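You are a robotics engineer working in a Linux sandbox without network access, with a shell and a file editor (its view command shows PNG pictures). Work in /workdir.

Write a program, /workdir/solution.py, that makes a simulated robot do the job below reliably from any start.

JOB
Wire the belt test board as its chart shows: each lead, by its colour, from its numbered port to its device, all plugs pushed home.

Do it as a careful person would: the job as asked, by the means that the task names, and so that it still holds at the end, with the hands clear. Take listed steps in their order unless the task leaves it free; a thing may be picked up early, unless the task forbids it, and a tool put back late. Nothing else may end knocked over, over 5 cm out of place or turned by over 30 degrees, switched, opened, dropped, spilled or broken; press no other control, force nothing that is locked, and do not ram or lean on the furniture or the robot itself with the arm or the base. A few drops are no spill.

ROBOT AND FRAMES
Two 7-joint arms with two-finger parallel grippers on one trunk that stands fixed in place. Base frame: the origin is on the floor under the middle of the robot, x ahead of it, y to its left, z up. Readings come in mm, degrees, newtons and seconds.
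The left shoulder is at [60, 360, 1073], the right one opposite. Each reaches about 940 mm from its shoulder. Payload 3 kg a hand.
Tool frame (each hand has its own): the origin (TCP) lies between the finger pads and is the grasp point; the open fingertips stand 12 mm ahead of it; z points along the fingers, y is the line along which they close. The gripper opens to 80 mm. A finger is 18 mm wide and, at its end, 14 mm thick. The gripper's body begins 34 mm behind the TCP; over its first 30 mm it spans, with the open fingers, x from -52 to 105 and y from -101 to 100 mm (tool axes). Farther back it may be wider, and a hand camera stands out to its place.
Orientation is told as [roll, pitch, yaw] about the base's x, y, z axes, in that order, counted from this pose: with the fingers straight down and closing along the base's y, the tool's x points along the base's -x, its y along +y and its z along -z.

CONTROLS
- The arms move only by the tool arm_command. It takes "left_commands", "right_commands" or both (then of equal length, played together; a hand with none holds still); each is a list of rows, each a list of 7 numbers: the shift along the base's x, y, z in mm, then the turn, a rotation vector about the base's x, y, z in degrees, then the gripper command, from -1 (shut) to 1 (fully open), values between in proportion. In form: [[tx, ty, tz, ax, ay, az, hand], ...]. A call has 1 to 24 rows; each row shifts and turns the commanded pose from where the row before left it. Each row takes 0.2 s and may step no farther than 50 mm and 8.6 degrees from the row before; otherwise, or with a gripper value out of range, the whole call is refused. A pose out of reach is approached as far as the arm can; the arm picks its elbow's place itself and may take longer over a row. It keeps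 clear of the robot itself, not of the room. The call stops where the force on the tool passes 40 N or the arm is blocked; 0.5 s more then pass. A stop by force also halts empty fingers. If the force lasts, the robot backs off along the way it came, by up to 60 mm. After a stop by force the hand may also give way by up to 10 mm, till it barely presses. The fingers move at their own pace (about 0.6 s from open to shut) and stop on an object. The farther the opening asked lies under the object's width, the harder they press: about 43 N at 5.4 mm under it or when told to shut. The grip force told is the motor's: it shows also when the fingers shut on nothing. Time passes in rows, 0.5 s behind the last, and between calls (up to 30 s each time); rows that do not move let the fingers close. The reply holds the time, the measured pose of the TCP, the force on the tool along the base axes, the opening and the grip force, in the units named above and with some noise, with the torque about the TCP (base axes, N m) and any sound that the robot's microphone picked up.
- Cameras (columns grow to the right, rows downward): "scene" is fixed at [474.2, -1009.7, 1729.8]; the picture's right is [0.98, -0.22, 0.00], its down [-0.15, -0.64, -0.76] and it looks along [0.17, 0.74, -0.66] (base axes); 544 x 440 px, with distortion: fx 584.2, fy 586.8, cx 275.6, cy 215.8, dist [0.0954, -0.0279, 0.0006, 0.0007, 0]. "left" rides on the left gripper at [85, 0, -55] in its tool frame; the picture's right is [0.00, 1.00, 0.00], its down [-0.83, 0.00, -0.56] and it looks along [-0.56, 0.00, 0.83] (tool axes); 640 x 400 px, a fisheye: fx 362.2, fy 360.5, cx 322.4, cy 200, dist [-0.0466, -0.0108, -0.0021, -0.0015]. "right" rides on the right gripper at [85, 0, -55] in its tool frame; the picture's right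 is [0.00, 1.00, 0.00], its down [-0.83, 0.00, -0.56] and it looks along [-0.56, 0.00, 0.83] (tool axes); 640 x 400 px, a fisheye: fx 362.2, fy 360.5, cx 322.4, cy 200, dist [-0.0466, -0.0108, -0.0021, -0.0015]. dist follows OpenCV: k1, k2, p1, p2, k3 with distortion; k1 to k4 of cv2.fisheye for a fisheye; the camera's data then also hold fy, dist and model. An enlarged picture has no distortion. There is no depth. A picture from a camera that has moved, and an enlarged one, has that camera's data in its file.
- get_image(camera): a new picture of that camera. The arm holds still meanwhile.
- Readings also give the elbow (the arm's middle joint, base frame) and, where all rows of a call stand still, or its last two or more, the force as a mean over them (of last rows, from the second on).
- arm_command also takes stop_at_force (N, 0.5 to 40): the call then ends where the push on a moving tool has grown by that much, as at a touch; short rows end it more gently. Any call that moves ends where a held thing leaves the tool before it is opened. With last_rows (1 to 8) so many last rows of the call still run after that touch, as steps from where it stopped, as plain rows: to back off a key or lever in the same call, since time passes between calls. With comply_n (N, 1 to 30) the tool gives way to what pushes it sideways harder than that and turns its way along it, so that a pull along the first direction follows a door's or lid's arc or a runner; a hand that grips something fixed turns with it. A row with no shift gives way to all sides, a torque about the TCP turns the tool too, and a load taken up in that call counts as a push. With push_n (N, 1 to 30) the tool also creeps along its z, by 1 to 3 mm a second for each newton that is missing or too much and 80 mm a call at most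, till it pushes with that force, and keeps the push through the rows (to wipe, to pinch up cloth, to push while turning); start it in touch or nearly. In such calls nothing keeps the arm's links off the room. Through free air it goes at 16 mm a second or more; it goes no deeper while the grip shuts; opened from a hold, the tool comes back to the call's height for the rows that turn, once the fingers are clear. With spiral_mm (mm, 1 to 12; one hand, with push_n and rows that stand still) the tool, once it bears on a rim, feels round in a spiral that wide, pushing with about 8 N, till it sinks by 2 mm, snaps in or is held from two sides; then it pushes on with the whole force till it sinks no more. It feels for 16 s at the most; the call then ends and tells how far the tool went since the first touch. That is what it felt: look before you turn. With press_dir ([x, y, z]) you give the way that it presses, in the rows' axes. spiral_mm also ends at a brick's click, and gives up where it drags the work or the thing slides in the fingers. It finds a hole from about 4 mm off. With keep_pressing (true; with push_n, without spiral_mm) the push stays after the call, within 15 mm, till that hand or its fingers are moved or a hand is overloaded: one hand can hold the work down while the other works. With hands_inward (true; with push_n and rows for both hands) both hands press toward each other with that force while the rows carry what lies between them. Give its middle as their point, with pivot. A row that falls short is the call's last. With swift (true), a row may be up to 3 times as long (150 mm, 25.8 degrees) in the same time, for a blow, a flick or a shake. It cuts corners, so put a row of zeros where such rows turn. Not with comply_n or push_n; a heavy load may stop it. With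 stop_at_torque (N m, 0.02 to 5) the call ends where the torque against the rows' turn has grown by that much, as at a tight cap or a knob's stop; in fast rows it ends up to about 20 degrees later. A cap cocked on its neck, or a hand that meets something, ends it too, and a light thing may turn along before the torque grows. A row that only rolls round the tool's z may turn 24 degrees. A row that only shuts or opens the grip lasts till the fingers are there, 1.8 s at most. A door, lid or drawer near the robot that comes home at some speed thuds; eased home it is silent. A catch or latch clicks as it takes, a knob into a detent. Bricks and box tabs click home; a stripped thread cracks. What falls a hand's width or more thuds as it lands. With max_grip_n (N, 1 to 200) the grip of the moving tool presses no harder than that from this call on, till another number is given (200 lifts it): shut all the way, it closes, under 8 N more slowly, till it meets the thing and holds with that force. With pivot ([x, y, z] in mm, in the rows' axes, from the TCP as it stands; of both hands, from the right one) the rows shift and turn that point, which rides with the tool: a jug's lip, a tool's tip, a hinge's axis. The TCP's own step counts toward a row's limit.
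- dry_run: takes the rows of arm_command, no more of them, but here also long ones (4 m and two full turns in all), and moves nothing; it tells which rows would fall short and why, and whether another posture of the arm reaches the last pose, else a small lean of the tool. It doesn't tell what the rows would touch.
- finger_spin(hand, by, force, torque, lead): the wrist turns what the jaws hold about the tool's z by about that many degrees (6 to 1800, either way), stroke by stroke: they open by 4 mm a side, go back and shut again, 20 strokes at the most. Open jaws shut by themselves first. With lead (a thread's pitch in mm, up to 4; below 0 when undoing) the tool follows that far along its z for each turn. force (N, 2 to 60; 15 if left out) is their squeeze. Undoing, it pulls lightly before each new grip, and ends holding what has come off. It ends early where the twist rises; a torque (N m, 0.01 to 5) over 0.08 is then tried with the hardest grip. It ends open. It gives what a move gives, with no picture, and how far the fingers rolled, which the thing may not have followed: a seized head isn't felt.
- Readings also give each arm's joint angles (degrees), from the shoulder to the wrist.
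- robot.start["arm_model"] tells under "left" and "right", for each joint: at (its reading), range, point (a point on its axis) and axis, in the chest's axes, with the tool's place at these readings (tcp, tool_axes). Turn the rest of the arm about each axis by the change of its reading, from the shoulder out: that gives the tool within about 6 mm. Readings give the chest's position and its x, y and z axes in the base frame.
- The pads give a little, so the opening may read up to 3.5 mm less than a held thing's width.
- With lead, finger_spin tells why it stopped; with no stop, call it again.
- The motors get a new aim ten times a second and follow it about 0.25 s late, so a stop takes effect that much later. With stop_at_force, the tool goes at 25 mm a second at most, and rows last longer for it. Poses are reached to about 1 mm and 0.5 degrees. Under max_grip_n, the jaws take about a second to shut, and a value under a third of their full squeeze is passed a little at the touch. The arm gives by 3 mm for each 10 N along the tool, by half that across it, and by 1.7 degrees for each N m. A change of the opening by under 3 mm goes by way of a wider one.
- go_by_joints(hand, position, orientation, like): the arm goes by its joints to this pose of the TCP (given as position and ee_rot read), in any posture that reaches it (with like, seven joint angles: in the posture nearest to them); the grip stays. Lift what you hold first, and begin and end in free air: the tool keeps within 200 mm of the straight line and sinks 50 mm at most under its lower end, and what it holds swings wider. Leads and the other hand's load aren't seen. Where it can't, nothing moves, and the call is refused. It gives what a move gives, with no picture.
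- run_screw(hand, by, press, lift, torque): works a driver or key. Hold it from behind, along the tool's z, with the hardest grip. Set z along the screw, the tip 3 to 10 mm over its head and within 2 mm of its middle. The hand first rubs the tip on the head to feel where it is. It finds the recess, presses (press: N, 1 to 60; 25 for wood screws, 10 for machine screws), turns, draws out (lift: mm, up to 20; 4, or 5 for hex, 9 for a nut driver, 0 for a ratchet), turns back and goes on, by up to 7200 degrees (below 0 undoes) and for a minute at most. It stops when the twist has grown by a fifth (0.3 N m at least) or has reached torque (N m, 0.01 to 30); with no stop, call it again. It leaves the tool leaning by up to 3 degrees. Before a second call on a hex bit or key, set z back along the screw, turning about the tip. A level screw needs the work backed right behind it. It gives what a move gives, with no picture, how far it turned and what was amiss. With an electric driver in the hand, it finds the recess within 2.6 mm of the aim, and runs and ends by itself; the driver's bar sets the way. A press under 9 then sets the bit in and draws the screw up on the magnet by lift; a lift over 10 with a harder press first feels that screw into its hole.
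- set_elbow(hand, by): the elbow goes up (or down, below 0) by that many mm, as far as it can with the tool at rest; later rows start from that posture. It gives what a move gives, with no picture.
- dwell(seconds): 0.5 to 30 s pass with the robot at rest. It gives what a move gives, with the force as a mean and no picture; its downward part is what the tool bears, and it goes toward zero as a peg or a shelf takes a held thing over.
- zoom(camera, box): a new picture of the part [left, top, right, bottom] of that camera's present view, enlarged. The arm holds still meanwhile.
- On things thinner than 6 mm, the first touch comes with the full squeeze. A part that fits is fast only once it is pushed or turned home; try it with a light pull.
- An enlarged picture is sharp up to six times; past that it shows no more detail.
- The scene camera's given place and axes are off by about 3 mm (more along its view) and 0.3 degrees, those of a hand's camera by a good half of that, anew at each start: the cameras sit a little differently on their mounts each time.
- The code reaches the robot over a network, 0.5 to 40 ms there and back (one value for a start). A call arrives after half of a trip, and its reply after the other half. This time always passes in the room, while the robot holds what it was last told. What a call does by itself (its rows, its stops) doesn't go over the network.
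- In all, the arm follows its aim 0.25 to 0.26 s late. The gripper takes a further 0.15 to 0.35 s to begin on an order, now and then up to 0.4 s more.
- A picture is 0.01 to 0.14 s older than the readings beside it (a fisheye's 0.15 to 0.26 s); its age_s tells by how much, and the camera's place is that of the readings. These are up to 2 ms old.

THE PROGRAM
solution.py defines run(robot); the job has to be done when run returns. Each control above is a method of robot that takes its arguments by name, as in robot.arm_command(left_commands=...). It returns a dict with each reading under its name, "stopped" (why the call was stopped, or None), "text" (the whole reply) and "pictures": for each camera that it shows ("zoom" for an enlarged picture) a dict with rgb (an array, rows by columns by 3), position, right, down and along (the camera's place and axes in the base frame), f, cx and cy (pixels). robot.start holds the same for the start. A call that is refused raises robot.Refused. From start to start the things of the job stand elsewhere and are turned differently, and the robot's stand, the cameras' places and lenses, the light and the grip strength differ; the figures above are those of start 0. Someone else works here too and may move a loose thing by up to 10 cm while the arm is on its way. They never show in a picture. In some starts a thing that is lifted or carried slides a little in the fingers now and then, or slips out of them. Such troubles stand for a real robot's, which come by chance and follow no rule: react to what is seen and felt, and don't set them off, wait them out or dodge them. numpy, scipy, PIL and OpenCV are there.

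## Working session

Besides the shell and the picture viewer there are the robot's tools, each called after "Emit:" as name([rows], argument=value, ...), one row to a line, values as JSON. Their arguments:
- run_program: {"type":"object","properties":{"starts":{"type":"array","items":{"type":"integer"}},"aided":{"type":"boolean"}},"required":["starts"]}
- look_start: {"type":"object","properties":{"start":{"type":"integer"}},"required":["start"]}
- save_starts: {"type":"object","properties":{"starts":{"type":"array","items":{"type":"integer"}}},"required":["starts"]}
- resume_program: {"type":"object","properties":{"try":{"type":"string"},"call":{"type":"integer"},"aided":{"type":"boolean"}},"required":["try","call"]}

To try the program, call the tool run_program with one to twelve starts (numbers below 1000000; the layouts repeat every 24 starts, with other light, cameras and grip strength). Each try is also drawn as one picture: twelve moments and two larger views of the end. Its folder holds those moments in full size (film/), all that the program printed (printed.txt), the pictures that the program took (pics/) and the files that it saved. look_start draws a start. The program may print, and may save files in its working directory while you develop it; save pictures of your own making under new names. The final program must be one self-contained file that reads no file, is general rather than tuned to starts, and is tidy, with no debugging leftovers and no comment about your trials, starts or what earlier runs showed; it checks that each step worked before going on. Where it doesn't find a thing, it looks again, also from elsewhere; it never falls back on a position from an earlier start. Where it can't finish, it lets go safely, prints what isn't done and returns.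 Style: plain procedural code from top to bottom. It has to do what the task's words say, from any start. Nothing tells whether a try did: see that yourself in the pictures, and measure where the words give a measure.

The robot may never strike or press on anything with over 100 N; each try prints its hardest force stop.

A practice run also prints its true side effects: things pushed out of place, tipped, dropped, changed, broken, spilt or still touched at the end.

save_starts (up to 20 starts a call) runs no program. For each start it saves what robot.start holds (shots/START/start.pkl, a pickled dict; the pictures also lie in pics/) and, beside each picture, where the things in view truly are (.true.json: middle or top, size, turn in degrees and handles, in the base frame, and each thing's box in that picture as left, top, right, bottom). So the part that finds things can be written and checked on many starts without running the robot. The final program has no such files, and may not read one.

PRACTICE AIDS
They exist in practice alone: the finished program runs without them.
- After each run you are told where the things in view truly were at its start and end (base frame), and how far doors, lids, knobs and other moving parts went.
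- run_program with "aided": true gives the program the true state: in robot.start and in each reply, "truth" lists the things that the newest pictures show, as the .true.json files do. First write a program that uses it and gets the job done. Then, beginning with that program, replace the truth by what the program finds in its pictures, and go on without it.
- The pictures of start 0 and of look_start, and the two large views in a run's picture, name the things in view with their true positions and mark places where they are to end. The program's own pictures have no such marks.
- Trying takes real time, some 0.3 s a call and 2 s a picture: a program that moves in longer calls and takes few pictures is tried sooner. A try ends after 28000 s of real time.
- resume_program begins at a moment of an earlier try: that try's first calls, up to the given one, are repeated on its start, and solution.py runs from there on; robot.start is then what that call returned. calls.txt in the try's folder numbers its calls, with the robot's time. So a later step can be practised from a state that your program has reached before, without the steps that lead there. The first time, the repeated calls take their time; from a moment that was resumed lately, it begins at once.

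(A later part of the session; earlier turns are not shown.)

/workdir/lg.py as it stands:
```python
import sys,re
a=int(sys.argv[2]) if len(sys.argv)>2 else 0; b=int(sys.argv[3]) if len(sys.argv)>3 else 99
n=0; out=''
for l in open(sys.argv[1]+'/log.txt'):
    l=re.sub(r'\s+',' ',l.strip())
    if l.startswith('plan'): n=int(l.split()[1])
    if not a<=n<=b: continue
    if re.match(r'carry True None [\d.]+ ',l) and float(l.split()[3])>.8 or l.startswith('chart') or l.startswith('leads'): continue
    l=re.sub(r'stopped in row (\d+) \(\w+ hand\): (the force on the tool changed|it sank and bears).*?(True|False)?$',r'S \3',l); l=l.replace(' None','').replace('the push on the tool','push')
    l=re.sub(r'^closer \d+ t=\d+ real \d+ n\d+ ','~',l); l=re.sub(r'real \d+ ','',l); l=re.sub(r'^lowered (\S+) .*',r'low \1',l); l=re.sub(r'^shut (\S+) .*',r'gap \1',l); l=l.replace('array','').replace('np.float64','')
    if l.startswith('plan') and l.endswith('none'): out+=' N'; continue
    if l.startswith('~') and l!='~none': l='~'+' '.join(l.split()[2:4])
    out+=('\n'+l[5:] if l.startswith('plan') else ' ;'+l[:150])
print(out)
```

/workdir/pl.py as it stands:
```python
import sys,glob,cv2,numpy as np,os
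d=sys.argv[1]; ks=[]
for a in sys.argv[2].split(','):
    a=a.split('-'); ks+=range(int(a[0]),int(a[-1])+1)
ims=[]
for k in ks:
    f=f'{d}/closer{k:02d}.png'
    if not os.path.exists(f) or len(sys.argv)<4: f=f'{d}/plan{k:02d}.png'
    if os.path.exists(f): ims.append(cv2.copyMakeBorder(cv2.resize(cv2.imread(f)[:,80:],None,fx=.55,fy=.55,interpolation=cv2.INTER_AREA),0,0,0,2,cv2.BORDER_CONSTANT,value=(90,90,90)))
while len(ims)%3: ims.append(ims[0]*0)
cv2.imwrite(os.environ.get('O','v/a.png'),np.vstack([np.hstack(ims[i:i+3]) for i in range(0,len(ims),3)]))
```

View /workdir/v/a.png

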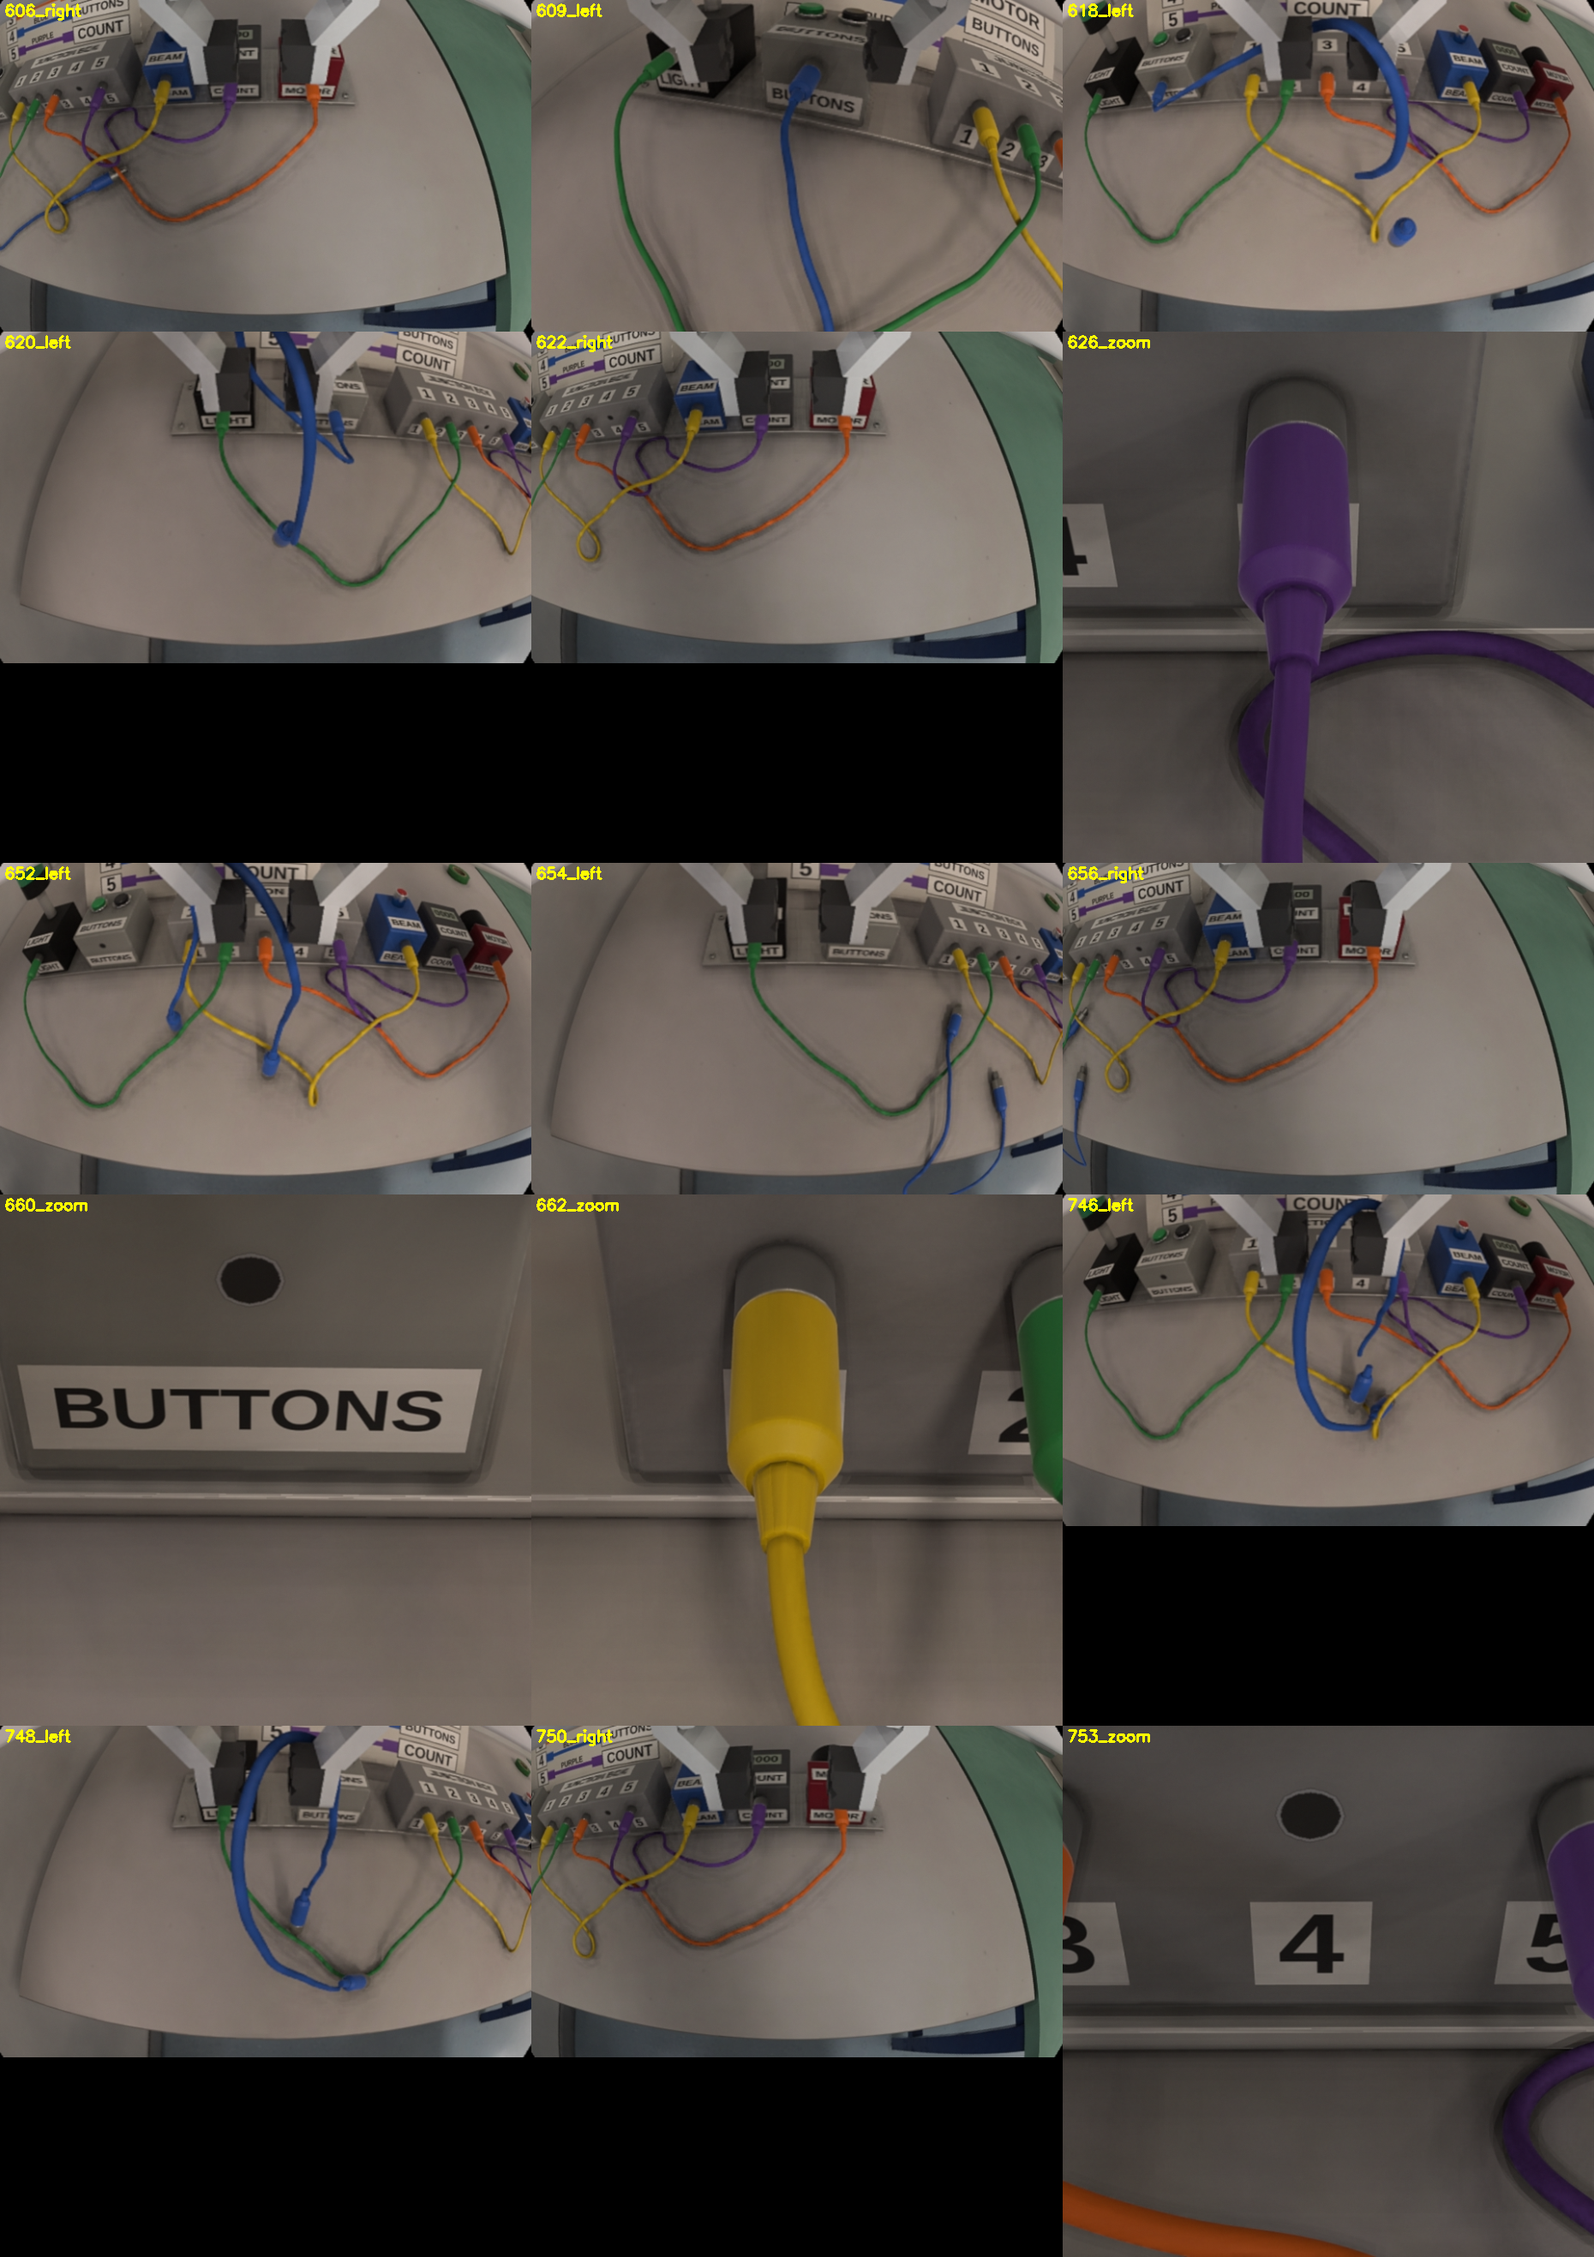

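```bash
cd /workdir && python3 - <<'E'
s=open('lg.py').read()
s=s.replace("    if not a<=n<=b: continue\n","    if not a<=n<=b: continue\n    if l.startswith('seated'):\n        k=re.sub(r'[\\d.]+ true \\(\\d+,','',l)[:32]\n        if float(l.split()[3])>.5 and '[770' in l or k in seen: continue\n        seen.add(k)\n").replace("n=0; out=''","n=0; out=''; seen=set()")
s=s.replace("l=l.replace('array','')","l=re.sub(r'^inspect (\\w)\\w* (\\S+) (\\S*) ?true \\(\\d+, \\[(\\d+).*',r'I\\1\\2:\\3/\\4',l); l=l.replace('array','')")
s=s.replace("    if l.startswith('plan') and l.endswith('none')","    if l.startswith('I') and ' ;fit' in out: out=out[:out.rindex(' ;fit')]\n    if l.startswith('plan') and l.endswith('none')")
open('lg.py','w').write(s)
E
python3 lg.py runs/015_start13; python3 lg.py runs/015_start18; O=v/a.png python3 pl.py runs/015_start13 1-24;  O=v/b.png python3 pl.py runs/015_start18 1-24
```

```text
1 t=61 n38 R blue>pull relay c0.5 yaw 89 l10 f0 w20 b158 at -110,-381 ;~relay c1.0 ;low 0.8 ;gap 3.5
2 t=97 n58 R green>pull relay c0.1 yaw 78 l10 f0 w14 b158 at -196,-344 ;~relay c0.1 ;low 0.6 ;gap 3.5
3 t=132 n79 R purple>-255 direct c2.8 yaw -75 l10 f0 w49 b7 at -118,7 ;~direct c2.8 ;low 0.8 ;gap 14.2 ;fit [-9.87 0.1 -1.19 2.46 -1.23] 1.0 0.06 ;spot (([-172., -256., 14.]), (-75.0))
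4 t=177 n104 R purple>-84 direct c0.0 yaw -23 l10 f0 w23 b7 at -122,-93 ;~direct c0.0 ;low 0.8 ;gap 14.5 ;fit [-4.07 -0.22 -0.43 -1.2 0.08] 1.0 0.07 ;push [11.9 0.2 -0. ] [-1.8 0.2 0.4] S True
5 t=214 n131 R purple>-255 direct c0.0 yaw -88 l10 f0 w23 b7 at -119,-262 ;~direct c0.0 ;low 0.8 ;gap 14.1 ;fit [-2.75 -0.19 -0.71 -2.01 -0.7 ] 1.0 0.07 ;push [11.7 0.1 0.6] [-0.5 -0.3 -0.8] S True
6 t=257 n160 L orange>0 direct c0.0 yaw -70 l10 f0 w23 b7 at -194,248 ;~direct c0.0 ;low 0.6 ;gap 14.1 ;fit [-3.52 -0.14 -1.49 -0.66 -0.73] 1.0 0.08 ;push [12.4 -0.1 -0.2] [-1.6 0.8 -0.2] S True
7 t=300 n190 L orange>-345 relay c5.0 yaw 40 l10 f0 w23 b7 at -104,226 ;~relay c5.3 ;low 0.8 ;gap 14.4 ;spot (([-148., 128., 14.]), (75.0))
8 t=334 n211 R orange>-345 direct c0.0 yaw 74 l10 f0 w23 b7 at -150,118 ;~direct c0.0 ;low 0.8 ;gap 14.2 ;fit [-5.1 0.26 -0.46 -2.05 0.12] 1.0 0.07 ;push [11.5 0.6 0.4] [ 0.5 1.2 -0.3] S True
9 t=380 n241 L yellow>-175 relay c11.0 yaw -48 l10 f0 w26 b170 at -92,324 ;~relay c11.0 ;low 0.7 ;gap 3.9 ;spot (([-172., 160., 14.]), (75.0))
10 t=420 n263 L yellow>84 direct c0.0 yaw 37 l10 f0 w23 b7 at -118,129 ;~direct c0.0 ;low 0.7 ;gap 14.4 ;fit [-3.96 -0.2 -1.18 -1.12 -0.18] 1.0 0.07 ;push [11.9 0.1 0.5] [-1.6 -0.1 0.1] S True
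11 t=458 n290 R yellow>-175 direct c0.0 yaw 83 l10 f0 w23 b7 at -166,202 ;~direct c0.0 ;low 0.8 ;gap 14.2 ;fit [-4.44 -0.04 0.1 -2.87 0.45] 1.0 0.07 ;push [11. 0.3 0.3] [-1.6 -0.7 -1.8] S True
12 t=499 n313 R green>335 relay c6.8 yaw 90 l10 f0 w14 b38 at -175,-461 ;~relay c7.0 ;low 0.9 ;gap 3.3 ;spot (([-172., 240., 14.]), (75.0))
13 t=539 n339 R blue>-42 direct c0.3 yaw 67 l10 f0 w28 b7 at -51,-412 ;~direct c0.3 ;low 0.8 ;gap 14.2 ;fit [-2.67 0.02 -0.65 -1.72 0.85] 0.99 0.07 ;push [11.7 0.8 -0.3] [-0.5 -0.3 -1.4] S True ;seated blue -42 1.0 true (13, [771.0, -42.0, 792.0], 90)
14 t=587 n369 R blue>210 relay c5.8 yaw 92 l10 f180 w28 b7 at -140,-297 ;~relay c5.8 ;low 0.7 ;gap 14.1 ;spot (([-208., -160., 14.]), (-105.0))
15 t=622 n394 L blue>210 direct c0.0 yaw -109 l10 f0 w23 b7 at -207,-153 ;~direct c0.0 ;low 0.7 ;gap 14.2 ;fit [-2.86 -0.25 -1.7 6.41 0.86] 0.96 0.08 ;push [7.7 0.7 3. ] [-0.3 -0.3 -1.4] S False ;fit [-4.12 -0.3 -1.09 -3.9 -0.09] 1.0 0.08 ;push [11.6 0.2 -0. ] [-1.8 -0.9 1.4] S True ;seated blue 210 0.75 true (15, [771.0, 210.0, 792.0], 90) N N N N N N N N N N N N N N N N N N N N N N N N N N N N N N ;end 946.1

1 t=60 n38 R green>pull relay c0.1 yaw 79 l10 f0 w14 b158 at -77,-448 ;~relay c0.1 ;low 1.3 ;gap 4.1
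2 t=95 n59 R blue>pull relay c0.1 yaw 79 l10 f0 w14 b158 at -130,-334 ;~relay c0.1 ;low 1.5 ;gap 3.5
3 t=130 n81 L purple>-84 direct c0.3 yaw -110 l10 f0 w28 b7 at -166,-69 ;~direct c0.3 ;low 1.3 ;gap 14.4 ;fit [-7.87 0.41 -2.34 0.91 0. ] 1.0 0.06 ;push [12.2 0.4 -0.6] [ 0.1 0.2 -0.5] S True ;seated purple -84 0.46 true (3, [771.0, 16.0, 792.0], 90) ;Ip-84:-0.13/771
4 t=178 n112 L purple>-255 relay c8.2 yaw -97 l10 f0 w30 b56 at -239,-135 ;~relay c8.5 ;low 1.5 ;gap 3.2 ;spot (([-172., -352., 14.]), (-75.0))
5 t=215 n136 R purple>-255 direct c0.0 yaw -74 l10 f0 w23 b7 at -178,-334 ;~direct c0.0 ;low 1.8 ;gap 14.1 ;fit [-2.04 0.52 -3.59 4.24 0.04] 1.0 0.06 ;push [13. 0.3 0.3] [-1.1 0. 0.3] S True
6 t=263 n165 L orange>0 direct c0.0 yaw -95 l10 f0 w23 b7 at -202,274 ;~direct c0.0 ;low 1.5 ;gap 14.3 ;fit [-6.49 0.79 -0.85 -1.48 -0.81] 1.0 0.08 ;push [10.8 0.1 0.1] [-0.4 0.4 -1.7] S True ;seated orange 0 1.0 true (6, [771.0, 100.0, 792.0], 90) ;seated purple -84 0.19 true (6, [770.0, 16.0, 792.0], 90) ;Ip-84:0.0/770
7 t=311 n195 L orange>-345 relay c5.0 yaw 55 l10 f0 w23 b7 at -125,271 ;~relay c5.0 ;low 1.6 ;gap 14.3 ;spot (([-160., 80., 14.]), (90.0))
8 t=345 n217 R orange>-345 direct c0.0 yaw 82 l10 f0 w23 b7 at -162,72 ;~direct c0.0 ;low 1.5 ;gap 14.2 ;fit [-4.94 0.6 -1.27 -1.11 0.39] 1.0 0.08 ;push [10.7 0.6 0.2] [-0.7 0.1 -0.6] S True
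9 t=388 n247 L yellow>-175 relay c8.1 yaw -59 l10 f0 w25 b65 at -101,299 ;~relay c8.6 ;low 1.4 ;gap 3.8 ;spot (([-172., 80., 14.]), (75.0))
10 t=427 n269 R yellow>-175 direct c1.5 yaw 11 l10 f0 w36 b7 at -144,62 ;~direct c1.5 ;low 2.5 ;gap 14.3 ;fit [-3.11 0.75 -1.68 1.64 0.34] 1.0 0.07 ;push [11.3 0.6 0.6] [-1.6 -1. 1.3] S True
11 t=467 n297 L yellow>84 direct c1.2 yaw 78 l10 f0 w44 b7 at -112,62 ;~direct c1.2 ;low 1.6 ;gap 14.5 ;fit [-6.38 0.46 -1.31 0.13 -0.01] 1.0 0.07 ;push [11.3 0.3 0.4] [0.1 0.2 0.6] S True ;seated yellow 84 0.71 true (11, [771.0, 184.0, 792.0], 90)
12 t=510 n324 R blue>210 relay c6.2 yaw 90 l10 f0 w23 b3 at -113,-420 ;~relay c5.0 ;low 1.5 ;gap 14.4 ;spot (([-160., 64., 14.]), (60.0))
13 t=546 n347 L blue>210 direct c0.0 yaw 75 l10 f0 w23 b7 at -166,51 ;~direct c0.0 ;low 1.4 ;gap 14.1 ;fit [-5.54 0.43 -1.84 0.16 1.35] 1.0 0.07 ;push [11.6 0.5 0.9] [-0. -0.3 0.2] S True ;seated blue 210 0.5 true (13, [770.0, 310.0, 793.0], 88)
14 t=596 n375 L blue>-42 direct c9.5 yaw -108 l10 f0 w62 b3 at -162,-208 ;~none
15 t=613 n385 L blue>-42 relay c10.1 yaw -94 l10 f0 w19 b170 at -136,-46 ;~relay c9.5 ;low 6.2
16 t=635 n399 L blue>-42 direct c10.6 yaw -110 l10 f0 w44 b7 at -156,-205 ;~none ;Ip-84:0.03/770
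17 t=658 n411 L blue>-42 relay c12.8 yaw -95 l10 f0 w19 b170 at -142,-45 ;~relay c13.2 ;low 5.0
18 t=679 n424 L blue>-42 relay c13.6 yaw -93 l10 f0 w14 b92 at -141,-123 ;~relay c13.3 ;low 1.4 ;gap 0.0
19 t=706 n442 R blue>-42 relay c14.2 yaw 88 l10 f180 w14 b92 at -142,-122 ;~relay c10.5 ;low 1.4 ;gap 3.4 ;spot (([-196., 32., 14.]), (-90.0))
20 t=741 n464 L blue>-42 direct c0.0 yaw -85 l10 f0 w23 b7 at -193,35 ;~direct c0.0 ;low 1.5 ;gap 14.4 ;fit [-4.88 0.81 -1.95 1.01 0.34] 1.0 0.06 ;push [11.3 0.4 -0.2] [-1.9 -0.3 0.7] S True ;seated yellow 84 0.38 true (20, [770.0, 184.0, 792.0], 90) ;Iy84:-0.39/770
21 t=785 n495 R green>335 relay c5.0 yaw -46 l10 f0 w23 b7 at -23,-560 ;~relay c5.0 ;low 1.7 ;gap 14.3 ;spot (([-160., 64., 14.]), (60.0)) ;seated orange -345 0.46 true (21, [770.0, -245.0, 792.0], 90) ;Io-345:-0.96/770
22 t=826 n520 L green>335 direct c0.0 yaw 60 l10 f0 w23 b7 at -167,55 ;~direct c0.0 ;low 1.6 ;gap 14.3 ;fit [-4.79 0.59 -1.99 -1.72 0.86] 1.0 0.07 ;push [13.3 0.6 -0.4] [-0.8 0.2 -0.5] S True ;Iy84:-0.26/770 ;Ip-84:0.21/770
23 t=875 n552 L green>42 direct c3.6 yaw -82 l10 f0 w29 b7 at -164,-100 ;~direct c4.5 ;low 1.3 ;gap 14.4 ;fit [-7.17 0.53 -2.39 -0.64 -1.95] 0.94 0.08 ;push [13.8 -0.4 0.3] [-3.3 0.7 -0.2] S True ;Ig335:-1.28/770 ;Ib210:-0.52/770 ;Iy84:-0.43/770 ;Ig42:-1.09/770 ;Io0:0.21/770 ;Ib-42:-0.04/770 ;Ip-84:0.71/770 ;Iy-175:-0.17/770 ;Ip-255:0.3/770 ;Io-345:-0.69/770 ;end 938.2
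```

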